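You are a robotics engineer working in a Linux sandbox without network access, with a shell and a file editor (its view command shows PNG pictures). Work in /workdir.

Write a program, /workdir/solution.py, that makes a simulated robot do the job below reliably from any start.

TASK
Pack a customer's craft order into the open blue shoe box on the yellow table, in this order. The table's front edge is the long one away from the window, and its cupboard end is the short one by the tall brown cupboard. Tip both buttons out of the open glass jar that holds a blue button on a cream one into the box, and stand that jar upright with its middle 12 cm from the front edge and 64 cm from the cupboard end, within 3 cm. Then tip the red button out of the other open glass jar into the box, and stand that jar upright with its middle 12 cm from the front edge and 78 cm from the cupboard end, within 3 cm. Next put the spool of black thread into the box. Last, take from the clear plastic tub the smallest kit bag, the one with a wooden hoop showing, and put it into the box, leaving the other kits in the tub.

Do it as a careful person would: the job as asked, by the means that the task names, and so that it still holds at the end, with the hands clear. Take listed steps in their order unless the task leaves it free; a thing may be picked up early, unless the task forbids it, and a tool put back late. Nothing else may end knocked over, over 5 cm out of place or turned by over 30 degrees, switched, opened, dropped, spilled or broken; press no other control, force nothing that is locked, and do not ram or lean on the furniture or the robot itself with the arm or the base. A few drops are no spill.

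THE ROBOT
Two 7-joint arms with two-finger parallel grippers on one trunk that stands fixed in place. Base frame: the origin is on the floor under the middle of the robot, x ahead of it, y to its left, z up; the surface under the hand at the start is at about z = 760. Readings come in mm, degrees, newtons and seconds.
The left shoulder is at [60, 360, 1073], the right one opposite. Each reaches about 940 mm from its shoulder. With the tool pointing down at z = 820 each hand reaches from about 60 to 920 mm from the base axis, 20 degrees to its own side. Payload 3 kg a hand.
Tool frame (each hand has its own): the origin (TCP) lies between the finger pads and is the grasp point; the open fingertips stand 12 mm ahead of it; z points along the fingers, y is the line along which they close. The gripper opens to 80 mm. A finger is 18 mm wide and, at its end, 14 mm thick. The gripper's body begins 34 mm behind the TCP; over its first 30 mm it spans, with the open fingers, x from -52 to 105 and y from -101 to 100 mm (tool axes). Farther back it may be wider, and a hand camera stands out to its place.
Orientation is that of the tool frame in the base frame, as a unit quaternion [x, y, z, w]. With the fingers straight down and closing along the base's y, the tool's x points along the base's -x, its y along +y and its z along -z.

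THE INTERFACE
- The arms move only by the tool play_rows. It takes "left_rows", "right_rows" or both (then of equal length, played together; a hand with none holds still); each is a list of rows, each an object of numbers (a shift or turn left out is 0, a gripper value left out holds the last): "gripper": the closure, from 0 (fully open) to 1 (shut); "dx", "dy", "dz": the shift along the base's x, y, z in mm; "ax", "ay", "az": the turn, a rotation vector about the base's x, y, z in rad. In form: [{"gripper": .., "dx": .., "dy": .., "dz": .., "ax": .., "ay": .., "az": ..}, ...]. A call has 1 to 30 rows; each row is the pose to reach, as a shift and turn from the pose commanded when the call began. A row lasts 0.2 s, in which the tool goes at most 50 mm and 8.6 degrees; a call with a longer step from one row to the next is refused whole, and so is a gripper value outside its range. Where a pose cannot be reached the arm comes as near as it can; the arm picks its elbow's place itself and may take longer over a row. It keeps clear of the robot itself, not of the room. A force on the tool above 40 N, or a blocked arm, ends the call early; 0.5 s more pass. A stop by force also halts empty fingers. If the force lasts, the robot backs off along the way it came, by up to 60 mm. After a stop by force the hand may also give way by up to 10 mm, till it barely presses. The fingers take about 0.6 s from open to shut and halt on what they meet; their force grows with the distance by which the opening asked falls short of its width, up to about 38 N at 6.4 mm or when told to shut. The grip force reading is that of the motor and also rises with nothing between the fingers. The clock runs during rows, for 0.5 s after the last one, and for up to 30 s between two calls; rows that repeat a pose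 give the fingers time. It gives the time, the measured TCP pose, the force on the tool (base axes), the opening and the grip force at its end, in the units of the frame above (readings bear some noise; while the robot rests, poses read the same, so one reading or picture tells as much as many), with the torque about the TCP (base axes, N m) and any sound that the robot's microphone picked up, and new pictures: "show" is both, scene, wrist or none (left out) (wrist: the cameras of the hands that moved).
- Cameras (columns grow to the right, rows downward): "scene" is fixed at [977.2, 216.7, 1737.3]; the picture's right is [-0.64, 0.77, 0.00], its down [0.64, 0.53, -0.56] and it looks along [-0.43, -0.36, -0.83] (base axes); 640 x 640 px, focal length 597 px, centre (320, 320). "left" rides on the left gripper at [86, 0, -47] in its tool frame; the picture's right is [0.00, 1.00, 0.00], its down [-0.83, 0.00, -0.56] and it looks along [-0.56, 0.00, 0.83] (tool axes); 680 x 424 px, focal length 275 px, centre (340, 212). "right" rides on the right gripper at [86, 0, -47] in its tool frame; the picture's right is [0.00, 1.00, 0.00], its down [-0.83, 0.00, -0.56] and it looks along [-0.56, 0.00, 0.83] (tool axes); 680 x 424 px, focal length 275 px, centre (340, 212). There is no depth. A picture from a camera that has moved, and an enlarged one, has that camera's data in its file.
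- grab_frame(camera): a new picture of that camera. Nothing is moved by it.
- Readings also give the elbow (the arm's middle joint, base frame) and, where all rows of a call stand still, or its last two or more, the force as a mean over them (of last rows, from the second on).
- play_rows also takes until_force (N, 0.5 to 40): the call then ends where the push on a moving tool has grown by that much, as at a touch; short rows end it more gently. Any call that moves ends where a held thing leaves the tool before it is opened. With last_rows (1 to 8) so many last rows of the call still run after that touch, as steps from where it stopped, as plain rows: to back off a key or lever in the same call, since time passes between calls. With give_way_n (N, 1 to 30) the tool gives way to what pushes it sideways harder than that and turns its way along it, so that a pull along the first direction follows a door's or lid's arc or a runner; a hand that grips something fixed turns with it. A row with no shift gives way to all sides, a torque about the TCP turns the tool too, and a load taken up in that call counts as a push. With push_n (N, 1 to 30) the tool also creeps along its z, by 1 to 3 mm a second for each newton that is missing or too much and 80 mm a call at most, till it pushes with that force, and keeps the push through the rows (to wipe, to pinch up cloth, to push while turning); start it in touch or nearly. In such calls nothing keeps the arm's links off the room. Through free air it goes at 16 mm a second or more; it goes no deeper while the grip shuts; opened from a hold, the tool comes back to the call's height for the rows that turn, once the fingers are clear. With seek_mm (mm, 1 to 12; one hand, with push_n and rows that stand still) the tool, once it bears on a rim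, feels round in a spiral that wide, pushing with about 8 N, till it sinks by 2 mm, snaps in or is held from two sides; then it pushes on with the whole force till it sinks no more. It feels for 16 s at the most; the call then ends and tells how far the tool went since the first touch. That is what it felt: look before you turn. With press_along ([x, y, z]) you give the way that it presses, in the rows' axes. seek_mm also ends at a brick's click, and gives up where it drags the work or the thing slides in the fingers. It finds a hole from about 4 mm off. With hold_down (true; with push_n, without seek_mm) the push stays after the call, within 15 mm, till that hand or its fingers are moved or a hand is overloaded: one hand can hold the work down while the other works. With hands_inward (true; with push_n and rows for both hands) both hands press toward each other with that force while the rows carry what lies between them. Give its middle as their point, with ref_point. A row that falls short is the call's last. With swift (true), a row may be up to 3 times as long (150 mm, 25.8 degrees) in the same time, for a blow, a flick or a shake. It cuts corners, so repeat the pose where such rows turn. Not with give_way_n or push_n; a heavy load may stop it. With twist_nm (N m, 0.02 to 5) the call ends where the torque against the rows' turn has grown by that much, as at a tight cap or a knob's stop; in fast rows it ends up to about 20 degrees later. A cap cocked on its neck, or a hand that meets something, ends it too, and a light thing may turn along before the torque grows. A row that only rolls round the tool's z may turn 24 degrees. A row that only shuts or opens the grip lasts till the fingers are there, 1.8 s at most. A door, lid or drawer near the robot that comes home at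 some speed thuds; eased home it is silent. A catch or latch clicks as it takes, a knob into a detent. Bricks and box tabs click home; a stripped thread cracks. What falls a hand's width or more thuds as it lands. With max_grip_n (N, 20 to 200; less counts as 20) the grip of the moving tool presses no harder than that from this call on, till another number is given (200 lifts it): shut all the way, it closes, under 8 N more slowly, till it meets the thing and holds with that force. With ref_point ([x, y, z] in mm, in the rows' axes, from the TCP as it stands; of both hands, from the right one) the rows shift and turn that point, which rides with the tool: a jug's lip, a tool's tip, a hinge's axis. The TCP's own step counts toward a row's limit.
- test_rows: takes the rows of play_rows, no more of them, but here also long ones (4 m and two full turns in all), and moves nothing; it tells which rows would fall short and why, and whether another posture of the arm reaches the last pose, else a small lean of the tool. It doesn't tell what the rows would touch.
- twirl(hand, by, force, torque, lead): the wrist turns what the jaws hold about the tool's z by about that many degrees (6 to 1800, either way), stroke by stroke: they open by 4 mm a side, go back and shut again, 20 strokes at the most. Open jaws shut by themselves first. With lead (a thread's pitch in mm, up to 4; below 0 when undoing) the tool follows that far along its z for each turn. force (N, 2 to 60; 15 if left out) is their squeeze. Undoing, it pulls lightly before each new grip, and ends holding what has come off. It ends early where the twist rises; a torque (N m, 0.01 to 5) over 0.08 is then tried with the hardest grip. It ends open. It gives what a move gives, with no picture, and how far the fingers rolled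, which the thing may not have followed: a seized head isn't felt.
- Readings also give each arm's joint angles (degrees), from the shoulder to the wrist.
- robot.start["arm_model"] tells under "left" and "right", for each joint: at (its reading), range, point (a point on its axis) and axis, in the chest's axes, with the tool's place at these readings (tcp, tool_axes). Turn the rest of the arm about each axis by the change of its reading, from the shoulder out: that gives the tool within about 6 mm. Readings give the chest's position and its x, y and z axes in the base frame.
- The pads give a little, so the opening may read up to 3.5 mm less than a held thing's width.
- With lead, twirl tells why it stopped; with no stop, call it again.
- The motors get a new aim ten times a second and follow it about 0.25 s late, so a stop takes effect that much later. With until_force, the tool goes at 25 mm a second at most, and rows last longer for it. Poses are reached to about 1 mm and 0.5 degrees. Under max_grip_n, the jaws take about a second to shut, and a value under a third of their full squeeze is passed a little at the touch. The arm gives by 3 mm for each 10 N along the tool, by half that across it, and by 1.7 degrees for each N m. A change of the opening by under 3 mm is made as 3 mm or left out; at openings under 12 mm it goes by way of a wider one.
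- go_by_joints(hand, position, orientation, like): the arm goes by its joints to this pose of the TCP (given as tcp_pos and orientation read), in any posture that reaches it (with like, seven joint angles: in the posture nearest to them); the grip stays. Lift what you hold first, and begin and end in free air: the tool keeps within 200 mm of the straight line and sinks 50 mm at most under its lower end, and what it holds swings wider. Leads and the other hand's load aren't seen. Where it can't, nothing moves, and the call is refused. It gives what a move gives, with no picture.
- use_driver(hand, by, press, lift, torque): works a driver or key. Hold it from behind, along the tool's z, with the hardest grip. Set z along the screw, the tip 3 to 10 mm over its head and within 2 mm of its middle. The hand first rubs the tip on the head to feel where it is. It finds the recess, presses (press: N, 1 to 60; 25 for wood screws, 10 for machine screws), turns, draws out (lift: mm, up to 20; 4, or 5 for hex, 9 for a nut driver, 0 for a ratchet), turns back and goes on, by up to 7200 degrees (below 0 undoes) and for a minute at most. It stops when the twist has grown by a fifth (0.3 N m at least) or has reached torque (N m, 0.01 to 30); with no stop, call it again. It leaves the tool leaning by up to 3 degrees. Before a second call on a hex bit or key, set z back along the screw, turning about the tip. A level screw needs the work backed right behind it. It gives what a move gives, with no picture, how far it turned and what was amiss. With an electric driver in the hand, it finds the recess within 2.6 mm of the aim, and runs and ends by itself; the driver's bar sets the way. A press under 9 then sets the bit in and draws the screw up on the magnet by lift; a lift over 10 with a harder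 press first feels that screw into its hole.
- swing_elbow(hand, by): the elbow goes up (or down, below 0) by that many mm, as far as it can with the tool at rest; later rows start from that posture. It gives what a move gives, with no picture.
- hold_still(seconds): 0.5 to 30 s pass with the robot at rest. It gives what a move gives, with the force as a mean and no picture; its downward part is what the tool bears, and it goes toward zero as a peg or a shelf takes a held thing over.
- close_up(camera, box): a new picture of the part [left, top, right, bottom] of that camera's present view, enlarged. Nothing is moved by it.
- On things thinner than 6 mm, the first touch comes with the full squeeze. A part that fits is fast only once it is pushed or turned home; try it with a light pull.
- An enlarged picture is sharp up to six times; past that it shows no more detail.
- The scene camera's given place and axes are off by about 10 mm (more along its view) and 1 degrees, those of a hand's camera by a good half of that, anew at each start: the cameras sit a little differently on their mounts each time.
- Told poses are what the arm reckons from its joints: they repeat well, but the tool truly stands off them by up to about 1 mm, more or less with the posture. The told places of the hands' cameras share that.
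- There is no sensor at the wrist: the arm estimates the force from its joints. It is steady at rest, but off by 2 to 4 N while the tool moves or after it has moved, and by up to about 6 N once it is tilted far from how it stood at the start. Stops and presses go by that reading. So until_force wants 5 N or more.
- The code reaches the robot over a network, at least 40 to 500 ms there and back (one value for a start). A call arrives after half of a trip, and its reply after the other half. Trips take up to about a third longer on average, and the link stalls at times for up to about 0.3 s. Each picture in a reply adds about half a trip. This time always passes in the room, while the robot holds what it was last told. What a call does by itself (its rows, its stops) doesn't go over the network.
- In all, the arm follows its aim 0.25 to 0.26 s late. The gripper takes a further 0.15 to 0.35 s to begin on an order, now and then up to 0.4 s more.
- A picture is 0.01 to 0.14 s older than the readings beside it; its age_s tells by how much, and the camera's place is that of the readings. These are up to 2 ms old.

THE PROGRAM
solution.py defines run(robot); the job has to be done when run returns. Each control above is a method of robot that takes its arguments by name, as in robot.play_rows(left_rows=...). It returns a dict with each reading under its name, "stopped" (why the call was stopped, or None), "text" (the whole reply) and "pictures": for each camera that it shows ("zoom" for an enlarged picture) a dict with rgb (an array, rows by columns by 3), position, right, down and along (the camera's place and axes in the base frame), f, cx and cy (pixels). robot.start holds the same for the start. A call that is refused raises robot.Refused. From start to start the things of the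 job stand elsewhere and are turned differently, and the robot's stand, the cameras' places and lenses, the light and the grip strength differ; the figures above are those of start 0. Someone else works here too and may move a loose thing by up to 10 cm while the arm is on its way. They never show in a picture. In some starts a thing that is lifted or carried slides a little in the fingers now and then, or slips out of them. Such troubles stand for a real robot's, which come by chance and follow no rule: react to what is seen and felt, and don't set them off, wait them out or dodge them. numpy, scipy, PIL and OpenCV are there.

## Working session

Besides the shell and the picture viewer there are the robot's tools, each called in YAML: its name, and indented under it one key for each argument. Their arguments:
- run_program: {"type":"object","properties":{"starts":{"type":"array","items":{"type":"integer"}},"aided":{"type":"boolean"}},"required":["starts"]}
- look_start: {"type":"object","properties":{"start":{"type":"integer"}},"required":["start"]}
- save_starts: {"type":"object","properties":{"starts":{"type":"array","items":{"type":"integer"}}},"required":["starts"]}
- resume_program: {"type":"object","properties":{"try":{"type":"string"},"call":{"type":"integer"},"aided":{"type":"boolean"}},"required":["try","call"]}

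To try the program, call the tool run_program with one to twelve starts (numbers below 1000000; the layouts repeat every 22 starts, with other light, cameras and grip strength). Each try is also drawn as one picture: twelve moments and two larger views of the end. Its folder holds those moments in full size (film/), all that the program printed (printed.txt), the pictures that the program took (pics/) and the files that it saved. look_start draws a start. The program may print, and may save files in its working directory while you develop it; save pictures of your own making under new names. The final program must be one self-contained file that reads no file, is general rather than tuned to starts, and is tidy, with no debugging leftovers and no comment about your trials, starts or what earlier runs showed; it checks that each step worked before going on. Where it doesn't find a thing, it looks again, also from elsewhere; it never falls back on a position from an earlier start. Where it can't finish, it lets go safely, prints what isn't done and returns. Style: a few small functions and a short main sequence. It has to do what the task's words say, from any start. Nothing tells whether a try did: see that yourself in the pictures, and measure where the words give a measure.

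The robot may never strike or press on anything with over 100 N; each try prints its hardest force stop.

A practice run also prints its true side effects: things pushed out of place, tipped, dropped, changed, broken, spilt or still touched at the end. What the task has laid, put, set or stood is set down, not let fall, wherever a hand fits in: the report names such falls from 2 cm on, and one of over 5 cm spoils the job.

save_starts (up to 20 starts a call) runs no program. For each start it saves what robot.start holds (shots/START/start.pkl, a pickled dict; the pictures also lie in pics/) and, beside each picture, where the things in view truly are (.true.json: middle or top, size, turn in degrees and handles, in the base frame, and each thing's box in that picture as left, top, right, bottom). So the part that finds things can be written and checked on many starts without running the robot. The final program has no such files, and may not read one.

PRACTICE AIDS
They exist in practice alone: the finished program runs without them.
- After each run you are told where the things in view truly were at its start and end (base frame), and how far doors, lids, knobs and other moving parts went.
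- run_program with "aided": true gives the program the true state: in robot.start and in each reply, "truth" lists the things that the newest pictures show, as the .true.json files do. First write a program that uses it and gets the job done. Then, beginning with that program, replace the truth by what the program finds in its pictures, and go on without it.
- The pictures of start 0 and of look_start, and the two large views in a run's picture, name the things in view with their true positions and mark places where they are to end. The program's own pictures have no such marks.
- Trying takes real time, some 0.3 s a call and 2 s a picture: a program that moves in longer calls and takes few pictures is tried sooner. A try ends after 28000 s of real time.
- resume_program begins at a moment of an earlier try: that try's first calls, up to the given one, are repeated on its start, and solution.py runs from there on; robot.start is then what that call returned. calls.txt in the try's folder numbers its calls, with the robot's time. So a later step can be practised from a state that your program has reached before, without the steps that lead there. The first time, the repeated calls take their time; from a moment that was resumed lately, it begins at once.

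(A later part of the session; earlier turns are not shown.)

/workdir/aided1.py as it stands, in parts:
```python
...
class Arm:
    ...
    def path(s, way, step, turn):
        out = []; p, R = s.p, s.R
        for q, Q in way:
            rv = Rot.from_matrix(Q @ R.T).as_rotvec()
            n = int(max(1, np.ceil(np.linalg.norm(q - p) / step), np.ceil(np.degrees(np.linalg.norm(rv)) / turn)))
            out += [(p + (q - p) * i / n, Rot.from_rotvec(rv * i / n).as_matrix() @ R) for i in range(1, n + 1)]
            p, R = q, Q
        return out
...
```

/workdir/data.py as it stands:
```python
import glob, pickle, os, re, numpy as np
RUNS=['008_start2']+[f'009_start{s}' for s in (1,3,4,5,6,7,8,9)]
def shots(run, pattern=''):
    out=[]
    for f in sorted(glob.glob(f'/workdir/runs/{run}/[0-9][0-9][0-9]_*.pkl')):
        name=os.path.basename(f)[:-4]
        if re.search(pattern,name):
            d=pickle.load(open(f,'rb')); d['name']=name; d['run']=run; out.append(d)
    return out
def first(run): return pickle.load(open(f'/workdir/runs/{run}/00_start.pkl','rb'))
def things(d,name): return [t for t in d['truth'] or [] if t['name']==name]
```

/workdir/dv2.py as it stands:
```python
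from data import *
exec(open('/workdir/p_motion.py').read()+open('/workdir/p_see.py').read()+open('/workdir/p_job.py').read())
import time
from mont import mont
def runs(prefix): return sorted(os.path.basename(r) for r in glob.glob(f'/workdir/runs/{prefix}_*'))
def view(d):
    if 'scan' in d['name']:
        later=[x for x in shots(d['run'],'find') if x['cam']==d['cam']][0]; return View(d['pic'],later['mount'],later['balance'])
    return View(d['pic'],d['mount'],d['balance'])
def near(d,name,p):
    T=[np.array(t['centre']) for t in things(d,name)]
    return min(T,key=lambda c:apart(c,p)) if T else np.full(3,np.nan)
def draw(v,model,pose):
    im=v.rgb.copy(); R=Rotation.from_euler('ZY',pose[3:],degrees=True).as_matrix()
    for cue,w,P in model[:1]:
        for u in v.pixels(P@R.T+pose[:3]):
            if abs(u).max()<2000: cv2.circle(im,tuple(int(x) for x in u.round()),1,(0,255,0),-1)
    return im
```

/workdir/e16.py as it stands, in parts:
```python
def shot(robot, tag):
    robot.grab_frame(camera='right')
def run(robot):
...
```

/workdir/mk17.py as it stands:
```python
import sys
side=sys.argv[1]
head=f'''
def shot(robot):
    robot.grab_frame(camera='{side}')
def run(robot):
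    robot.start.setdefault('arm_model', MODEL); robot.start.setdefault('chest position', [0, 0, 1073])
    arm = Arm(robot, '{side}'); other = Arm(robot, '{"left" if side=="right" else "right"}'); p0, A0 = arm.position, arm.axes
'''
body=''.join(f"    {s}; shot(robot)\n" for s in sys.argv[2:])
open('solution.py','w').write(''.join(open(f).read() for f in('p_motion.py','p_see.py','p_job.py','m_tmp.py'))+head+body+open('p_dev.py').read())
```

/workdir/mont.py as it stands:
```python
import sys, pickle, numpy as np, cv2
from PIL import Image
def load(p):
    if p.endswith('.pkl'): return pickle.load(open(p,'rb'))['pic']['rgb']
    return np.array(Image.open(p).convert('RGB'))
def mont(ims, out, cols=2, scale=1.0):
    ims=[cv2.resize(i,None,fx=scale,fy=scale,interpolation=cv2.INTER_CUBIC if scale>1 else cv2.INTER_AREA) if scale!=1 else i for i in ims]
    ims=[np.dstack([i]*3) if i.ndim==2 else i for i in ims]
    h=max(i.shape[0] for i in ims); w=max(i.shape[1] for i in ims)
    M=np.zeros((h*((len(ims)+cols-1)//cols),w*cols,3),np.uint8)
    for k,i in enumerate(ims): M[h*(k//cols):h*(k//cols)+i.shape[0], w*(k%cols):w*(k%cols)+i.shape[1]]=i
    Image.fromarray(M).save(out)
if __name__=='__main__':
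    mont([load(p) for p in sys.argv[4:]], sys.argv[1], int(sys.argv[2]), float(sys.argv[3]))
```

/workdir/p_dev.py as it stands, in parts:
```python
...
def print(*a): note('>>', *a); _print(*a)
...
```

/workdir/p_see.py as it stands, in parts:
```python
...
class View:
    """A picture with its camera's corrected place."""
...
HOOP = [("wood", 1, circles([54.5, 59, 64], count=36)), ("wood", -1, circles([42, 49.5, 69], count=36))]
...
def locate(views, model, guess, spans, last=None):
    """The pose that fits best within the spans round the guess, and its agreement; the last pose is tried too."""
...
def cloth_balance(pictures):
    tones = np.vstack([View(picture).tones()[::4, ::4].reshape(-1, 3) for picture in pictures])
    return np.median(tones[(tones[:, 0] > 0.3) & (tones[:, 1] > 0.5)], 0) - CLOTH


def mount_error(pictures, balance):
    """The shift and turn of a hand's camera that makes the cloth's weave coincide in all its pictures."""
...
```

run_program:
  starts: [1000,1001,1002,1003,1004,1005,1006,1007,1008,1009,1012,1013]

```text
start 1000: the program ran to its end; ended at 255 s after 132 calls; force stops 0; side effects: none; picture: runs/050_start1000/film.png
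truly, at the start (base frame, mm): tall jam jar middle [650.0, 120.0, 804.0], turned -90.0 degrees; shoe box middle [535.0, -229.0, 818.0], turned -84.0 degrees; coat button middle [650.0, 120.0, 771.0], turned -90.0 degrees; yellow table top [550.0, 320.0, 760.0], turned -90.0 degrees; tall jam jar middle [690.0, 250.0, 804.0], turned -90.0 degrees; coat button middle [690.0, 250.0, 766.0], turned -90.0 degrees; thread spool middle [761.0, 43.0, 781.0], turned -96.0 degrees; stock shoe box top [535.0, -229.0, 764.0], turned -84.0 degrees; dream catcher kit middle [759.0, -414.0, 860.0], turned -90.0 degrees
truly, at the end (base frame, mm): tall jam jar middle [505.0, 95.0, 804.0], turned -90.0 degrees; shoe box middle [535.0, -229.0, 818.0], turned -84.0 degrees; coat button middle [603.0, -277.0, 766.0], turned -106.0 degrees; coat button middle [610.0, -234.0, 766.0], turned -143.0 degrees; yellow table top [550.0, 320.0, 760.0], turned -90.0 degrees; tall jam jar middle [506.0, 236.0, 804.0], turned -90.0 degrees; coat button middle [578.0, -286.0, 769.0], turned -175.0 degrees; thread spool middle [560.0, -174.0, 785.0], turned -62.0 degrees; stock shoe box top [535.0, -229.0, 764.0], turned -84.0 degrees; dream catcher kit middle [546.0, -279.0, 776.0]; colouring kit middle [813.0, -383.0, 891.0], turned -91.0 degrees; scratch art kit middle [783.0, -418.0, 867.0], turned -91.0 degrees
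truly, parts that move: button tin lid turns from 0 (shut) to 110 (open) degrees: -0 at the start, -0 to -0 on the way, -0 at the end
Done: finding the things
Done: emptying and standing the first jar
Done: emptying and standing the second jar
Done: packing the spool
Done: packing the kit

start 1001: the program ran to its end; ended at 281 s after 149 calls; force stops 0; side effects: none; picture: runs/050_start1001/film.png
truly, at the start (base frame, mm): tall jam jar middle [650.0, 220.0, 804.0], turned -90.0 degrees; shoe box middle [510.0, -88.0, 818.0], turned -113.0 degrees; coat button middle [650.0, 220.0, 771.0], turned -90.0 degrees; yellow table top [550.0, 420.0, 760.0], turned -90.0 degrees; tall jam jar middle [690.0, 350.0, 804.0], turned -90.0 degrees; coat button middle [690.0, 350.0, 766.0], turned -90.0 degrees; thread spool middle [758.0, 154.0, 781.0], turned -95.0 degrees; stock shoe box top [510.0, -88.0, 764.0], turned -113.0 degrees; dream catcher kit middle [759.0, -314.0, 860.0], turned -90.0 degrees
truly, at the end (base frame, mm): tall jam jar middle [507.0, 196.0, 804.0], turned -90.0 degrees; shoe box middle [510.0, -88.0, 818.0], turned -113.0 degrees; coat button middle [486.0, -114.0, 771.0], turned -59.0 degrees; coat button middle [487.0, -125.0, 766.0], turned -158.0 degrees; yellow table top [550.0, 420.0, 760.0], turned -90.0 degrees; tall jam jar middle [507.0, 337.0, 804.0], turned -90.0 degrees; coat button middle [520.0, -106.0, 766.0], turned -54.0 degrees; thread spool middle [562.0, -51.0, 785.0], turned -98.0 degrees; stock shoe box top [510.0, -88.0, 764.0], turned -113.0 degrees; dream catcher kit middle [501.0, -134.0, 784.0]; scratch art kit middle [784.0, -318.0, 867.0], turned -91.0 degrees; colouring kit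 middle [813.0, -283.0, 890.0], turned -91.0 degrees
truly, parts that move: left stock cupboard door turns from 0 (shut) to 92 (open) degrees: 0 at the start, 0 to 0 on the way, 0 at the end; kitchen scale tare button slides from 0 (shut) to 2 (open) mm: -0 at the start, -0 to -0 on the way, -0 at the end; button tin lid turns from 0 (shut) to 110 (open) degrees: -0 at the start, -0 to -0 on the way, -0 at the end
Done: finding the things
Done: emptying and standing the first jar
Done: emptying and standing the second jar
Done: packing the spool
Mishap: the kit does not stand free
Done: packing the kit

start 1002: the program ran to its end; ended at 259 s after 133 calls; force stops 0; side effects: none; picture: runs/050_start1002/film.png
truly, at the start (base frame, mm): tall jam jar middle [650.0, 120.0, 804.0], turned -90.0 degrees; shoe box middle [530.0, -158.0, 818.0], turned 92.0 degrees; coat button middle [650.0, 120.0, 771.0], turned -90.0 degrees; yellow table top [550.0, 320.0, 760.0], turned -90.0 degrees; tall jam jar middle [690.0, 250.0, 804.0], turned -90.0 degrees; coat button middle [690.0, 250.0, 766.0], turned -90.0 degrees; thread spool middle [717.0, 49.0, 781.0], turned 163.0 degrees; stock shoe box top [530.0, -158.0, 764.0], turned 92.0 degrees; dream catcher kit middle [759.0, -414.0, 860.0], turned -90.0 degrees
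truly, at the end (base frame, mm): tall jam jar middle [505.0, 96.0, 804.0], turned -90.0 degrees; shoe box middle [530.0, -158.0, 818.0], turned 92.0 degrees; coat button middle [611.0, -231.0, 766.0], turned 159.0 degrees; coat button middle [601.0, -186.0, 766.0], turned 0.0 degrees; yellow table top [550.0, 320.0, 760.0], turned -90.0 degrees; tall jam jar middle [507.0, 236.0, 804.0], turned -90.0 degrees; coat button middle [570.0, -175.0, 766.0], turned -66.0 degrees; thread spool middle [558.0, -110.0, 785.0], turned -169.0 degrees; stock shoe box top [530.0, -158.0, 764.0], turned 92.0 degrees; dream catcher kit middle [528.0, -206.0, 776.0]; colouring kit middle [813.0, -383.0, 891.0], turned -91.0 degrees; scratch art kit middle [783.0, -418.0, 867.0], turned -91.0 degrees
truly, parts that move: kitchen scale tare button slides from 0 (shut) to 2 (open) mm: -0 at the start, -0 to -0 on the way, -0 at the end; button tin lid turns from 0 (shut) to 110 (open) degrees: -0 at the start, -0 to -0 on the way, -0 at the end
Done: finding the things
Done: emptying and standing the first jar
Done: emptying and standing the second jar
Done: packing the spool
Done: packing the kit

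start 1003: the program ran to its end; ended at 258 s after 133 calls; force stops 0; side effects: none; picture: runs/050_start1003/film.png
truly, at the start (base frame, mm): tall jam jar middle [650.0, 170.0, 804.0], turned -90.0 degrees; shoe box middle [530.0, -130.0, 818.0], turned -90.0 degrees; coat button middle [650.0, 170.0, 771.0], turned -90.0 degrees; coat button middle [650.0, 170.0, 766.0], turned -90.0 degrees; yellow table top [550.0, 370.0, 760.0], turned -90.0 degrees; tall jam jar middle [690.0, 300.0, 804.0], turned -90.0 degrees; coat button middle [690.0, 300.0, 766.0], turned -90.0 degrees; thread spool middle [773.0, 79.0, 781.0], turned -102.0 degrees; stock shoe box top [530.0, -130.0, 764.0], turned -90.0 degrees; dream catcher kit middle [759.0, -364.0, 860.0], turned -90.0 degrees; colouring kit middle [813.0, -334.0, 891.0], turned -91.0 degrees; scratch art kit middle [783.0, -368.0, 867.0], turned -91.0 degrees; lolly stick kit middle [829.0, -370.0, 871.0], turned -89.0 degrees; handwritten price card middle [959.0, -403.0, 1021.0], turned -90.0 degrees; navy fabric pack middle [763.0, -118.0, 773.0], turned -85.0 degrees; clear plastic tub middle [783.0, -367.0, 809.0], turned -90.0 degrees
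truly, at the end (base frame, mm): tall jam jar middle [504.0, 144.0, 804.0], turned -90.0 degrees; shoe box middle [530.0, -130.0, 818.0], turned -90.0 degrees; coat button middle [611.0, -266.0, 778.0], turned 102.0 degrees; coat button middle [562.0, -269.0, 766.0], turned -167.0 degrees; yellow table top [550.0, 370.0, 760.0], turned -90.0 degrees; tall jam jar middle [504.0, 284.0, 804.0], turned -91.0 degrees; coat button middle [529.0, -1.0, 766.0], turned 147.0 degrees; thread spool middle [560.0, -75.0, 785.0], turned -84.0 degrees; stock shoe box top [530.0, -130.0, 764.0], turned -90.0 degrees; dream catcher kit middle [526.0, -164.0, 782.0]; scratch art kit middle [783.0, -368.0, 867.0], turned -91.0 degrees; colouring kit middle [813.0, -333.0, 891.0], turned -91.0 degrees
truly, parts that move: button tin lid turns from 0 (shut) to 110 (open) degrees: -0 at the start, -0 to -0 on the way, -0 at the end
Done: finding the things
Done: emptying and standing the first jar
Done: emptying and standing the second jar
Done: packing the spool
Done: packing the kit

start 1004: the program ran to its end; ended at 251 s after 133 calls; force stops 0; side effects: none; picture: runs/050_start1004/film.png
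truly, at the start (base frame, mm): tall jam jar middle [650.0, 220.0, 804.0], turned -90.0 degrees; shoe box middle [530.0, -80.0, 818.0], turned -90.0 degrees; coat button middle [650.0, 220.0, 771.0], turned -90.0 degrees; yellow table top [550.0, 420.0, 760.0], turned -90.0 degrees; tall jam jar middle [690.0, 350.0, 804.0], turned -90.0 degrees; coat button middle [690.0, 350.0, 766.0], turned -90.0 degrees; thread spool middle [711.0, 78.0, 781.0], turned -134.0 degrees; stock shoe box top [530.0, -80.0, 764.0], turned -90.0 degrees; dream catcher kit middle [759.0, -314.0, 860.0], turned -90.0 degrees
truly, at the end (base frame, mm): tall jam jar middle [503.0, 195.0, 804.0], turned -90.0 degrees; shoe box middle [530.0, -80.0, 818.0], turned -90.0 degrees; coat button middle [568.0, -109.0, 766.0], turned -18.0 degrees; coat button middle [602.0, -114.0, 766.0], turned -169.0 degrees; yellow table top [550.0, 420.0, 760.0], turned -90.0 degrees; tall jam jar middle [503.0, 333.0, 804.0], turned -90.0 degrees; coat button middle [457.0, -132.0, 766.0], turned -151.0 degrees; thread spool middle [556.0, -27.0, 785.0], turned 9.0 degrees; stock shoe box top [530.0, -80.0, 764.0], turned -90.0 degrees; dream catcher kit middle [527.0, -124.0, 775.0]; scratch art kit middle [783.0, -318.0, 867.0], turned -91.0 degrees; colouring kit middle [813.0, -283.0, 891.0], turned -91.0 degrees
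truly, parts that move: left stock cupboard door turns from 0 (shut) to 92 (open) degrees: 0 at the start, 0 to 0 on the way, 0 at the end; kitchen scale tare button slides from 0 (shut) to 2 (open) mm: -0 at the start, -0 to -0 on the way, -0 at the end
Done: finding the things
Done: emptying and standing the first jar
Done: emptying and standing the second jar
Done: packing the spool
Done: packing the kit

start 1005: the program ran to its end; ended at 302 s after 133 calls; force stops 0; side effects: none; picture: runs/050_start1005/film.png
truly, at the start (base frame, mm): tall jam jar middle [650.0, 220.0, 804.0], turned -90.0 degrees; shoe box middle [530.0, -80.0, 818.0], turned -90.0 degrees; coat button middle [650.0, 220.0, 771.0], turned -90.0 degrees; yellow table top [550.0, 420.0, 760.0], turned -90.0 degrees; tall jam jar middle [690.0, 350.0, 804.0], turned -90.0 degrees; coat button middle [690.0, 350.0, 766.0], turned -90.0 degrees; thread spool middle [766.0, 118.0, 781.0], turned -132.0 degrees; stock shoe box top [530.0, -80.0, 764.0], turned -90.0 degrees; dream catcher kit middle [759.0, -314.0, 860.0], turned -90.0 degrees; colouring kit middle [813.0, -284.0, 891.0], turned -91.0 degrees
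truly, at the end (base frame, mm): tall jam jar middle [504.0, 199.0, 804.0], turned -90.0 degrees; shoe box middle [530.0, -80.0, 818.0], turned -90.0 degrees; coat button middle [574.0, -111.0, 766.0], turned -55.0 degrees; coat button middle [607.0, -217.0, 766.0], turned -25.0 degrees; yellow table top [550.0, 420.0, 760.0], turned -90.0 degrees; tall jam jar middle [505.0, 339.0, 804.0], turned -90.0 degrees; coat button middle [454.0, 32.0, 766.0], turned 122.0 degrees; thread spool middle [560.0, -29.0, 785.0], turned -113.0 degrees; stock shoe box top [530.0, -80.0, 764.0], turned -90.0 degrees; dream catcher kit middle [526.0, -123.0, 776.0]; scratch art kit middle [783.0, -318.0, 867.0], turned -91.0 degrees; colouring kit middle [813.0, -283.0, 891.0], turned -91.0 degrees
truly, parts that move: left stock cupboard door turns from 0 (shut) to 92 (open) degrees: 0 at the start, 0 to 0 on the way, 0 at the end; kitchen scale tare button slides from 0 (shut) to 2 (open) mm: -0 at the start, -0 to -0 on the way, -0 at the end; button tin lid turns from 0 (shut) to 110 (open) degrees: -0 at the start, -0 to -0 on the way, -0 at the end
Done: finding the things
Done: emptying and standing the first jar
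Done: emptying and standing the second jar
Done: packing the spool
Done: packing the kit

start 1006: the program ran to its end; ended at 288 s after 132 calls; force stops 0; side effects: none; picture: runs/050_start1006/film.png
truly, at the start (base frame, mm): tall jam jar middle [650.0, 170.0, 804.0], turned -90.0 degrees; shoe box middle [530.0, -130.0, 818.0], turned -90.0 degrees; coat button middle [650.0, 170.0, 771.0], turned -90.0 degrees; coat button middle [650.0, 170.0, 766.0], turned -90.0 degrees; yellow table top [550.0, 370.0, 760.0], turned -90.0 degrees; tall jam jar middle [690.0, 300.0, 804.0], turned -90.0 degrees; coat button middle [690.0, 300.0, 766.0], turned -90.0 degrees; thread spool middle [703.0, 10.0, 781.0], turned 47.0 degrees; stock shoe box top [530.0, -130.0, 764.0], turned -90.0 degrees; dream catcher kit middle [759.0, -364.0, 860.0], turned -90.0 degrees; colouring kit middle [813.0, -334.0, 891.0], turned -91.0 degrees; scratch art kit middle [783.0, -368.0, 867.0], turned -91.0 degrees; lolly stick kit middle [829.0, -370.0, 871.0], turned -89.0 degrees; navy fabric pack middle [763.0, -118.0, 773.0], turned -85.0 degrees; handwritten price card middle [959.0, -403.0, 1021.0], turned -90.0 degrees
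truly, at the end (base frame, mm): tall jam jar middle [507.0, 146.0, 804.0], turned -90.0 degrees; shoe box middle [530.0, -130.0, 818.0], turned -90.0 degrees; coat button middle [560.0, -181.0, 766.0], turned -124.0 degrees; coat button middle [620.0, -268.0, 778.0], turned 89.0 degrees; yellow table top [550.0, 370.0, 760.0], turned -90.0 degrees; tall jam jar middle [508.0, 286.0, 804.0], turned -90.0 degrees; coat button middle [603.0, -262.0, 766.0], turned 149.0 degrees; thread spool middle [558.0, -81.0, 785.0], turned -167.0 degrees; stock shoe box top [530.0, -130.0, 764.0], turned -90.0 degrees; dream catcher kit middle [539.0, -169.0, 784.0]; scratch art kit middle [783.0, -368.0, 867.0], turned -91.0 degrees; colouring kit middle [813.0, -333.0, 891.0], turned -91.0 degrees
truly, parts that move: kitchen scale tare button slides from 0 (shut) to 2 (open) mm: -0 at the start, -0 to -0 on the way, -0 at the end
Done: finding the things
Done: emptying and standing the first jar
Done: emptying and standing the second jar
Done: packing the spool
Done: packing the kit

start 1007: the program ran to its end; ended at 293 s after 133 calls; force stops 0; side effects: none; picture: runs/050_start1007/film.png
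truly, at the start (base frame, mm): tall jam jar middle [650.0, 220.0, 804.0], turned -90.0 degrees; shoe box middle [530.0, -80.0, 818.0], turned -90.0 degrees; coat button middle [650.0, 220.0, 771.0], turned -90.0 degrees; yellow table top [550.0, 420.0, 760.0], turned -90.0 degrees; tall jam jar middle [690.0, 350.0, 804.0], turned -90.0 degrees; coat button middle [690.0, 350.0, 766.0], turned -90.0 degrees; thread spool middle [699.0, 51.0, 781.0], turned -148.0 degrees; stock shoe box top [530.0, -80.0, 764.0], turned -90.0 degrees; dream catcher kit middle [759.0, -314.0, 860.0], turned -90.0 degrees
truly, at the end (base frame, mm): tall jam jar middle [506.0, 196.0, 804.0], turned -90.0 degrees; shoe box middle [530.0, -80.0, 818.0], turned -90.0 degrees; coat button middle [588.0, -109.0, 766.0], turned -174.0 degrees; coat button middle [505.0, -58.0, 766.0], turned 172.0 degrees; yellow table top [550.0, 420.0, 760.0], turned -90.0 degrees; tall jam jar middle [507.0, 338.0, 804.0], turned -90.0 degrees; coat button middle [573.0, -55.0, 766.0], turned 84.0 degrees; thread spool middle [559.0, -27.0, 785.0], turned 37.0 degrees; stock shoe box top [530.0, -80.0, 764.0], turned -90.0 degrees; dream catcher kit middle [537.0, -114.0, 784.0]; scratch art kit middle [784.0, -318.0, 867.0], turned -91.0 degrees; colouring kit middle [813.0, -283.0, 891.0], turned -91.0 degrees
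truly, parts that move: left stock cupboard door turns from 0 (shut) to 92 (open) degrees: 0 at the start, 0 to 0 on the way, 0 at the end; kitchen scale tare button slides from 0 (shut) to 2 (open) mm: -0 at the start, -0 to -0 on the way, -0 at the end
Done: finding the things
Done: emptying and standing the first jar
Done: emptying and standing the second jar
Done: packing the spool
Done: packing the kit

start 1008: the program ran to its end; ended at 312 s after 166 calls; force stops 0; side effects: none; picture: runs/050_start1008/film.png
truly, at the start (base frame, mm): tall jam jar middle [700.0, 220.0, 804.0], turned -90.0 degrees; shoe box middle [580.0, -80.0, 818.0], turned -90.0 degrees; coat button middle [700.0, 220.0, 771.0], turned -90.0 degrees; coat button middle [700.0, 220.0, 766.0], turned -90.0 degrees; yellow table top [600.0, 420.0, 760.0], turned -90.0 degrees; tall jam jar middle [740.0, 350.0, 804.0], turned -90.0 degrees; coat button middle [740.0, 350.0, 766.0], turned -90.0 degrees; thread spool middle [741.0, 51.0, 781.0], turned -22.0 degrees; stock shoe box top [580.0, -80.0, 764.0], turned -90.0 degrees; dream catcher kit middle [809.0, -314.0, 860.0], turned -90.0 degrees; colouring kit middle [863.0, -284.0, 891.0], turned -91.0 degrees; scratch art kit middle [834.0, -318.0, 867.0], turned -91.0 degrees; lolly stick kit middle [879.0, -320.0, 871.0], turned -89.0 degrees; handwritten price card middle [1009.0, -353.0, 1021.0], turned -90.0 degrees
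truly, at the end (base frame, mm): tall jam jar middle [554.0, 199.0, 804.0], turned -90.0 degrees; shoe box middle [580.0, -80.0, 818.0], turned -90.0 degrees; coat button middle [618.0, -118.0, 766.0], turned -84.0 degrees; coat button middle [658.0, -114.0, 766.0], turned 74.0 degrees; tall jam jar middle [554.0, 341.0, 804.0], turned -90.0 degrees; coat button middle [621.0, -39.0, 766.0], turned 62.0 degrees; thread spool middle [575.0, -18.0, 778.0], turned -114.0 degrees; stock shoe box top [580.0, -80.0, 764.0], turned -90.0 degrees; dream catcher kit middle [581.0, -121.0, 778.0]
Done: finding the things
Done: emptying and standing the first jar
Done: emptying and standing the second jar
Done: packing the spool
Mishap: the kit does not stand free
Mishap: the kit does not stand free
Done: packing the kit

start 1009: the program ran to its end; ended at 283 s after 133 calls; force stops 0; side effects: none; picture: runs/050_start1009/film.png
truly, at the start (base frame, mm): tall jam jar middle [650.0, 170.0, 804.0], turned -90.0 degrees; shoe box middle [530.0, -130.0, 818.0], turned -90.0 degrees; coat button middle [650.0, 170.0, 771.0], turned -90.0 degrees; yellow table top [550.0, 370.0, 760.0], turned -90.0 degrees; tall jam jar middle [690.0, 300.0, 804.0], turned -90.0 degrees; coat button middle [690.0, 300.0, 766.0], turned -90.0 degrees; thread spool middle [787.0, -8.0, 781.0], turned -101.0 degrees; stock shoe box top [530.0, -130.0, 764.0], turned -90.0 degrees; dream catcher kit middle [759.0, -364.0, 860.0], turned -90.0 degrees; colouring kit middle [813.0, -334.0, 891.0], turned -91.0 degrees
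truly, at the end (base frame, mm): tall jam jar middle [507.0, 145.0, 804.0], turned -90.0 degrees; shoe box middle [530.0, -130.0, 818.0], turned -90.0 degrees; coat button middle [605.0, -110.0, 766.0], turned -176.0 degrees; coat button middle [549.0, -188.0, 766.0], turned -108.0 degrees; yellow table top [550.0, 370.0, 760.0], turned -90.0 degrees; tall jam jar middle [508.0, 286.0, 804.0], turned -90.0 degrees; coat button middle [602.0, -168.0, 766.0], turned 155.0 degrees; thread spool middle [556.0, -62.0, 785.0], turned -138.0 degrees; stock shoe box top [530.0, -130.0, 764.0], turned -90.0 degrees; dream catcher kit middle [533.0, -158.0, 783.0]; scratch art kit middle [783.0, -368.0, 867.0], turned -91.0 degrees; colouring kit middle [813.0, -333.0, 891.0], turned -91.0 degrees
Done: finding the things
Done: emptying and standing the first jar
Done: emptying and standing the second jar
Done: packing the spool
Done: packing the kit

start 1012: the program ran to its end; ended at 272 s after 145 calls; force stops 0; side effects: none; picture: runs/050_start1012/film.png
truly, at the start (base frame, mm): tall jam jar middle [650.0, 120.0, 804.0], turned -90.0 degrees; shoe box middle [542.0, -140.0, 818.0], turned 83.0 degrees; coat button middle [650.0, 120.0, 771.0], turned -90.0 degrees; yellow table top [550.0, 320.0, 760.0], turned -90.0 degrees; tall jam jar middle [690.0, 250.0, 804.0], turned -90.0 degrees; coat button middle [690.0, 250.0, 766.0], turned -90.0 degrees; thread spool middle [771.0, 38.0, 781.0], turned -11.0 degrees; stock shoe box top [542.0, -140.0, 764.0], turned 83.0 degrees; dream catcher kit middle [759.0, -414.0, 860.0], turned -90.0 degrees; colouring kit middle [813.0, -384.0, 891.0], turned -91.0 degrees
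truly, at the end (base frame, mm): tall jam jar middle [506.0, 95.0, 804.0], turned -90.0 degrees; shoe box middle [542.0, -140.0, 818.0], turned 83.0 degrees; coat button middle [583.0, -163.0, 771.0], turned -7.0 degrees; coat button middle [590.0, -146.0, 766.0], turned -22.0 degrees; yellow table top [550.0, 320.0, 760.0], turned -90.0 degrees; tall jam jar middle [506.0, 236.0, 804.0], turned -90.0 degrees; coat button middle [563.0, -187.0, 766.0], turned -81.0 degrees; thread spool middle [578.0, -91.0, 785.0], turned 6.0 degrees; stock shoe box top [542.0, -140.0, 764.0], turned 83.0 degrees; dream catcher kit middle [548.0, -188.0, 777.0]; colouring kit middle [813.0, -383.0, 891.0], turned -91.0 degrees; scratch art kit middle [783.0, -418.0, 867.0], turned -91.0 degrees
truly, parts that move: button tin lid turns from 0 (shut) to 110 (open) degrees: -0 at the start, -0 to -0 on the way, -0 at the end
Done: finding the things
Done: emptying and standing the first jar
Done: emptying and standing the second jar
Mishap: the spool is not where it was
Done: packing the spool
Done: packing the kit

start 1013: the program ran to its end; ended at 249 s after 132 calls; force stops 0; side effects: none; picture: runs/050_start1013/film.png
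truly, at the start (base frame, mm): tall jam jar middle [600.0, 170.0, 804.0], turned -90.0 degrees; shoe box middle [480.0, -130.0, 818.0], turned -90.0 degrees; coat button middle [600.0, 170.0, 771.0], turned -90.0 degrees; yellow table top [500.0, 370.0, 760.0], turned -90.0 degrees; tall jam jar middle [640.0, 300.0, 804.0], turned -90.0 degrees; coat button middle [640.0, 300.0, 766.0], turned -90.0 degrees; thread spool middle [703.0, 111.0, 781.0], turned 113.0 degrees; stock shoe box top [480.0, -130.0, 764.0], turned -90.0 degrees; dream catcher kit middle [709.0, -364.0, 860.0], turned -90.0 degrees; colouring kit middle [763.0, -334.0, 891.0], turned -91.0 degrees; handwritten price card middle [909.0, -403.0, 1021.0], turned -90.0 degrees; scratch art kit middle [733.0, -368.0, 867.0], turned -91.0 degrees; lolly stick kit middle [779.0, -370.0, 871.0], turned -89.0 degrees
truly, at the end (base frame, mm): tall jam jar middle [456.0, 148.0, 804.0], turned -90.0 degrees; shoe box middle [480.0, -130.0, 818.0], turned -90.0 degrees; coat button middle [512.0, -178.0, 766.0], turned -43.0 degrees; coat button middle [566.0, -156.0, 778.0], turned -91.0 degrees; yellow table top [500.0, 370.0, 760.0], turned -90.0 degrees; tall jam jar middle [459.0, 285.0, 804.0], turned -90.0 degrees; coat button middle [555.0, -70.0, 766.0], turned 66.0 degrees; thread spool middle [511.0, -79.0, 785.0], turned 134.0 degrees; stock shoe box top [480.0, -130.0, 764.0], turned -90.0 degrees; dream catcher kit middle [481.0, -173.0, 775.0]; colouring kit middle [763.0, -333.0, 891.0], turned -91.0 degrees; scratch art kit middle [733.0, -368.0, 867.0], turned -91.0 degrees; lolly stick kit middle [779.0, -370.0, 871.0], turned -89.0 degrees
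truly, parts that move: left stock cupboard door turns from 0 (shut) to 92 (open) degrees: 0 at the start, 0 to 0 on the way, 0 at the end; button tin lid turns from 0 (shut) to 110 (open) degrees: -0 at the start, -0 to -0 on the way, -0 at the end
Done: finding the things
Done: emptying and standing the first jar
Done: emptying and standing the second jar
Done: packing the spool
Done: packing the kit
```

```bash
cd /workdir; ls runs/050_start1008/pics | tail -50 | grep png | tr '\n' ' '; sed -n 104,166p runs/050_start1008/calls.txt | awk '{printf "%s:%s ",$1,substr($4,1,4)}'
```

```text
107_left.png 111_right.png 118_left.png 120_left.png 122_left.png 124_right.png 127_right.png 130_right.png 134_right.png 136_right.png 141_left.png 144_right.png 146_right.png 149_right.png 153_right.png 155_right.png 160_left.png 163_right.png 165_right.png 168_right.png 172_right.png 174_right.png 183_left.png 192_right.png 194_right.png 104:grab 105:play 106:go_b 107:grab 108:play 109:go_b 110:grab 111:go_b 112:grab 113:hold 114:hold 115:play 116:go_b 117:grab 118:go_b 119:grab 120:go_b 121:grab 122:play 123:go_b 124:grab 125:play 126:go_b 127:grab 128:go_b 129:grab 130:hold 131:hold 132:play 133:go_b 134:grab 135:go_b 136:grab 137:go_b 138:grab 139:play 140:go_b 141:grab 142:play 143:go_b 144:grab 145:go_b 146:grab 147:play 148:go_b 149:play 150:play 151:play 152:play 153:play 154:grab 155:play 156:play 157:play 158:play 159:play 160:play 161:go_b 162:grab 163:go_b 164:grab 165:go_b 166:go_b 
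```

View /workdir/runs/050_start1008/film.png

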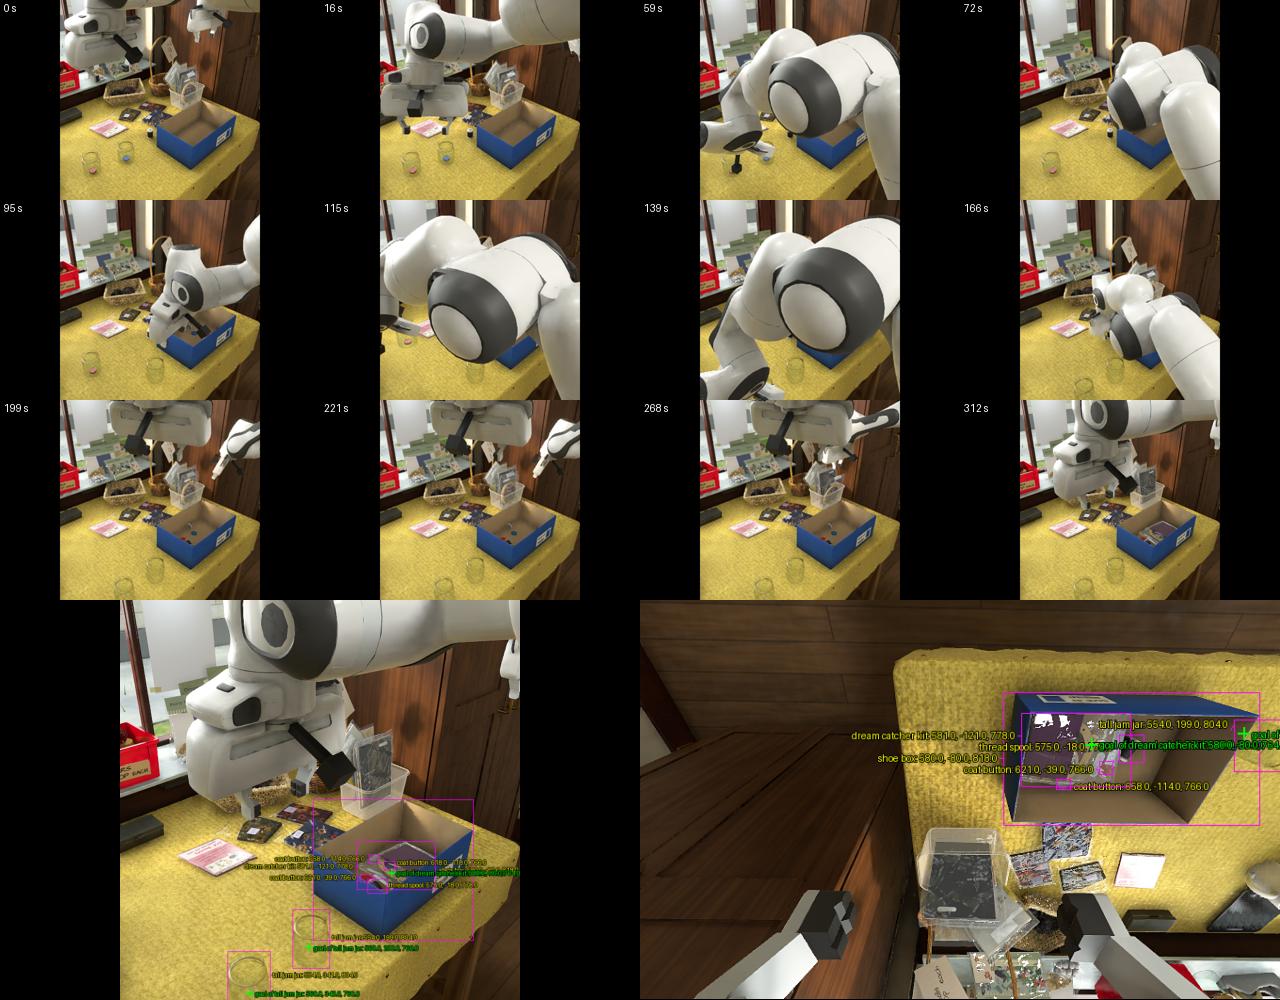

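```bash
cd /workdir && python - <<'EOF'
from dv2 import *
import json
def ld(r,n): return cv2.imread(f'/workdir/runs/{r}/pics/{n}.png')[...,::-1]
r='050_start1008'
names=['127_right','130_right','136_right','146_right','149_right','155_right','165_right','168_right','174_right']
mont([ld(r,n)[30:424,110:570] for n in names],'v/a.png',3,.8)
for n in names[1::3]:
    j=json.load(open(f'/workdir/runs/{r}/pics/{n}.json')); print(n,{k:v for k,v in j.items() if k in('position','pos')})
EOF
```

```text
130_right {'position': [671.2, -303.6, 1054.1]}
149_right {'position': [669.6, -299.6, 1054.6]}
168_right {'position': [670.2, -297.9, 1053.9]}
```

View /workdir/v/a.png

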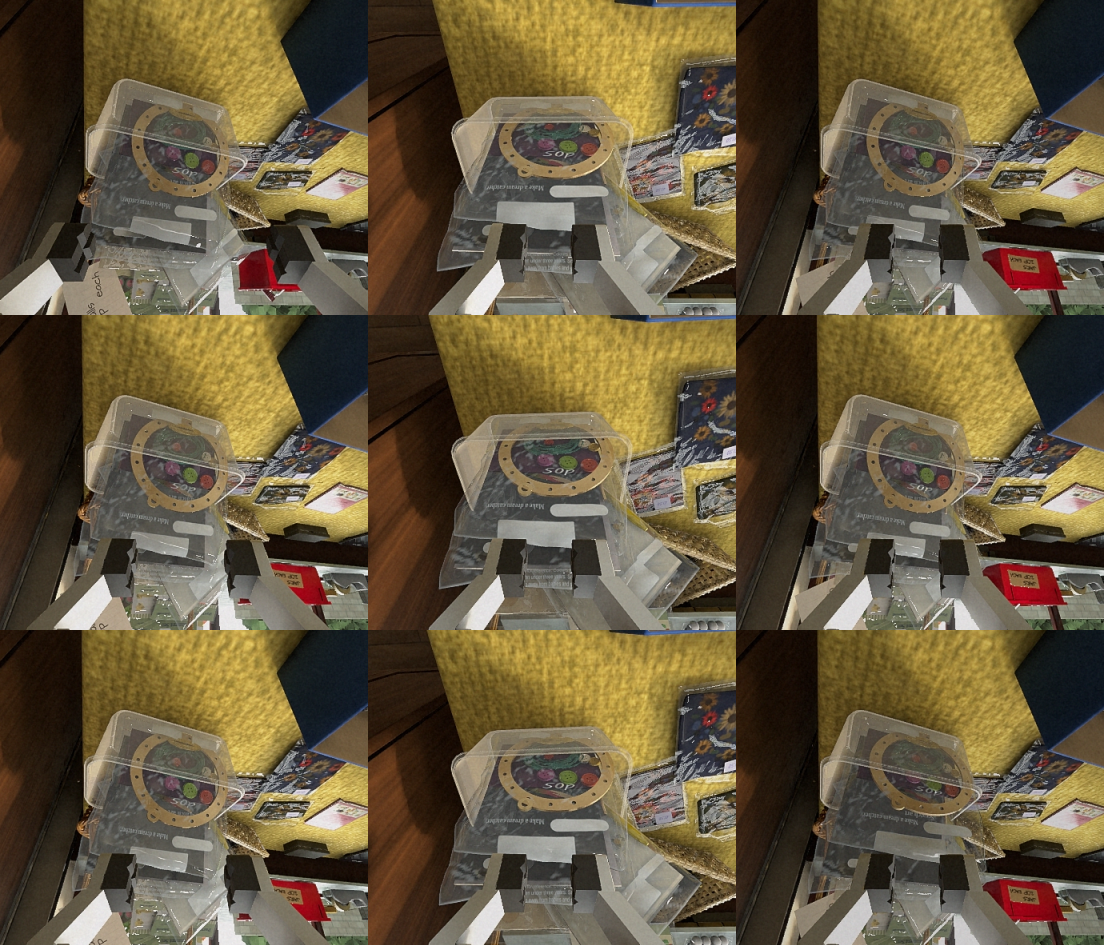

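```bash
cd /workdir && cat > un.py <<'EOF'
from dv2 import *
import json
def pic(r,n):
    j=json.load(open(f'/workdir/runs/{r}/pics/{n}.json')); j={k:(np.array(v) if isinstance(v,list) else v) for k,v in j.items()}
    j['rgb']=cv2.imread(f'/workdir/runs/{r}/pics/{n}.png')[...,::-1].copy(); return j
def names(r,cam): return sorted(os.path.basename(f)[:-4] for f in glob.glob(f'/workdir/runs/{r}/pics/*_{cam}.png'))
def calib(r,cam):
    P=[pic(r,n) for n in names(r,cam)[:5]]; b=cloth_balance(P); return mount_error(P,b),b
EOF
python - <<'EOF'
from un import *
for s,x0,y0 in ((1008,809,-314),(1001,759,-314),(1004,759,-314),(1005,759,-314)):
    r=f'050_start{s}'; m,b=calib(r,'right'); N=names(r,'right')
    K=[n for n in N if int(n[:3])>110 and abs(pic(r,n)['along'][2]+0.574)<0.03]
    print(s,m.round(1))
    for a,c in zip(K[::2],K[1::2]):
        V=[View(pic(r,n),m,b) for n in (a,c)]
        p,sc=locate(V,HOOP,[x0,y0,836,0,87],[60,60,5,20,20]); print('  ',a,(p-[x0,y0,0,0,0]).round(1),round(sc,2))
EOF
grep -h -A1 "take_kit-find_kit\|find_kit-find look" runs/049_*/log.txt | grep "SPOT the kit" | awk '{print $6,$7,$8}' | tr '\n' ';' | cut -c1-1200
```

```text
1008 [ 0.1 -0.8 -2.5  1.1  1.3 -3.6]
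   124_right [ -7.   12.7 836.7  -1.5  93.8] 0.73
   134_right [ -8.6  13.5 837.2  -3.4  95.4] 0.72
   144_right [ -8.2  13.6 837.4  -2.8  96.3] 0.72
   153_right [ -8.5  14.1 836.7  -3.   96.4] 0.72
   163_right [ -8.8  14.1 837.1  -3.7  95.2] 0.71
   172_right [-2.460e+01  1.390e+01  8.351e+02  1.000e-01  8.070e+01] 0.68
1001 [ 3.3  4.   6.3 -3.1  1.4  0.1]
   123_right [-4.90e+00  1.29e+01  8.37e+02 -8.00e-01  9.41e+01] 0.67
   133_right [ -5.4  13.1 836.5  -4.1  95.9] 0.66
   143_right [ -5.5  13.3 836.7  -3.9  96.3] 0.67
   152_right [-22.9  13.4 835.    1.5  79.3] 0.53
1004 [-6.2 -2.4 -4.  -3.3  2.4 -2.1]
   123_right [ -7.2  11.8 837.3  -1.2  95.1] 0.72
   133_right [-23.7  11.4 835.1   1.3  80. ] 0.64
1005 [-0.3 -0.1 -3.1 -0.6  1.3  0.9]
   127_right [-6.100e+00  1.330e+01  8.375e+02 -2.000e-01  9.510e+01] 0.72
   136_right [-23.3  13.2 835.2   1.4  79.7] 0.64
hoop [752,-352,836,-1,94] s=0.70;hoop [735,-352,835,1,79] s=0.60;hoop [753,-351,838,-1,94] s=0.71;hoop [736,-352,835,1,80] s=0.62;hoop [752,-300,837,-2,94] s=0.73;hoop [736,-300,835,1,80] s=0.66;hoop [752,-302,837,-1,96] s=0.72;hoop [736,-302,835,0,79] s=0.63;hoop [753,-352,837,-1,94] s=0.72;hoop [737,-351,835,0,79] s=0.64;hoop [753,-302,837,0,95] s=0.74;hoop [737,-302,834,1,80] s=0.63;hoop [803,-301,837,-1,94] s=0.71;hoop [786,-300,835,1,80] s=0.69;hoop [753,-352,837,0,95] s=0.72;hoop [737,-351,835,0,80] s=0.64;hoop [752,-401,836,-1,95] s=0.72;hoop [735,-401,836,1,80] s=0.63;hoop [703,-351,837,-2,94] s=0.72;hoop [686,-351,835,1,80] s=0.63;hoop [803,-351,837,-2,94] s=0.71;hoop [786,-351,835,0,79] s=0.63;hoop [753,-400,837,-1,94] s=0.72;hoop [736,-400,835,0,80] s=0.65;
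```

```bash
cd /workdir && python mk17.py right "K=np.array([802,-301.3,836.7]); F=rot(Z,-1.5); W=lambda b,a:(K+F@[b,-6,a],F@slant(0,0)); other.travel(*view_pose((815,-300,945),-88,75,330)); zoom=lambda: robot.close_up(camera='left',box=[270,160,410,265]); zoom()" "arm.move(W(21,150),W(21,122),step=8); zoom()" "arm.move(W(21,110),step=8); zoom()" "arm.move(W(0,110),step=8); zoom()" "arm.move(W(-15,110),step=8); zoom()" "arm.move(W(-29,110),step=8); zoom()" && sed -i "s/^    robot.grab_frame(camera='right')$/    pass/" solution.py && sed -n 100,108p runs/050_start1008/calls.txt
```

```text
100 191.2 s grab_frame
101 195.7 s go_by_joints
102 195.8 s grab_frame
103 199.0 s go_by_joints
104 199.0 s grab_frame
105 201.4 s play_rows
106 203.3 s go_by_joints
107 203.4 s grab_frame
108 210.1 s play_rows
```

resume_program:
  try: "050_start1008"
  call: 107
  aided: true

```text
start 1008: the program crashed; ended at 203 s after 0 calls; force stops 0; side effects: none; picture: runs/051_start1008/film.png
truly, at the start (base frame, mm): tall jam jar middle [700.0, 220.0, 804.0], turned -90.0 degrees; shoe box middle [580.0, -80.0, 818.0], turned -90.0 degrees; coat button middle [700.0, 220.0, 771.0], turned -90.0 degrees; coat button middle [700.0, 220.0, 766.0], turned -90.0 degrees; yellow table top [600.0, 420.0, 760.0], turned -90.0 degrees; tall jam jar middle [740.0, 350.0, 804.0], turned -90.0 degrees; coat button middle [740.0, 350.0, 766.0], turned -90.0 degrees; thread spool middle [741.0, 51.0, 781.0], turned -22.0 degrees; stock shoe box top [580.0, -80.0, 764.0], turned -90.0 degrees; dream catcher kit middle [809.0, -314.0, 860.0], turned -90.0 degrees; colouring kit middle [863.0, -284.0, 891.0], turned -91.0 degrees; scratch art kit middle [834.0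, -318.0, 867.0], turned -91.0 degrees; lolly stick kit middle [879.0, -320.0, 871.0], turned -89.0 degrees; handwritten price card middle [1009.0, -353.0, 1021.0], turned -90.0 degrees
truly, at the end (base frame, mm): tall jam jar middle [554.0, 199.0, 804.0], turned -90.0 degrees; shoe box middle [580.0, -80.0, 818.0], turned -90.0 degrees; coat button middle [616.0, -114.0, 766.0], turned -85.0 degrees; coat button middle [656.0, -127.0, 778.0], turned 2.0 degrees; yellow table top [600.0, 420.0, 760.0], turned -90.0 degrees; tall jam jar middle [554.0, 341.0, 804.0], turned -90.0 degrees; coat button middle [621.0, -39.0, 766.0], turned 62.0 degrees; thread spool middle [574.0, -20.0, 778.0], turned 66.0 degrees; stock shoe box top [580.0, -80.0, 764.0], turned -90.0 degrees; dream catcher kit middle [809.0, -314.0, 860.0], turned -90.0 degrees; colouring kit middle [863.0, -284.0, 891.0], turned -91.0 degrees; scratch art kit middle [834.0, -318.0, 867.0], turned -91.0 degrees; lolly stick kit middle [879.0, -320.0, 871.0], turned -89.0 degrees; clear plastic tub middle [833.0, -317.0, 809.0], turned -90.0 degrees; handwritten price card middle [1009.0, -353.0, 1021.0], turned -90.0 degrees; handled wicker basket middle [1015.0, -315.0, 935.0], turned -90.0 degrees
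truly, parts that move: kitchen scale tare button slides from 0 (shut) to 2 (open) mm: -0 at the start, -0 to -0 on the way, -0 at the end
Traceback (most recent call last):
  File "solution.py", line 849, in run
    _run(Spy(robot))
    ~~~~^^^^^^^^^^^^
  File "solution.py", line 791, in run
    K=np.array([802,-301.3,836.7]); F=rot(Z,-1.5); W=lambda b,a:(K+F@[b,-6,a],F@slant(0,0)); other.travel(*view_pose((815,-300,945),-88,75,330)); zoom=lambda: robot.close_up(camera='left',box=[270,160,410,265]); zoom(); shot(robot)
                                                                                             ~~~~~~~~~~~~^^^^^^^^^^^^^^^^^^^^^^^^^^^^^^^^^^^^^^^
  File "solution.py", line 168, in travel
    raise Trouble(f"the {self.side} hand cannot reach there")
<run_path>.Trouble: the left hand cannot reach there
```

```bash
cd /workdir && cut -c1-100 runs/051_start1008/log.txt | grep -v look; python - <<'EOF'
from dv2 import *
S=shots('051_start1008','')
mont([cv2.resize(d['pic']['rgb'],(400,300)) for d in S],'v/a.png',3,1)
EOF
```

```text
cut: runs/051_start1008/log.txt: No such file or directory
Traceback (most recent call last):
  File "<stdin>", line 3, in <module>
  File "/workdir/mont.py", line 9, in mont
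    h=max(i.shape[0] for i in ims); w=max(i.shape[1] for i in ims)
ValueError: max() iterable argument is empty
```

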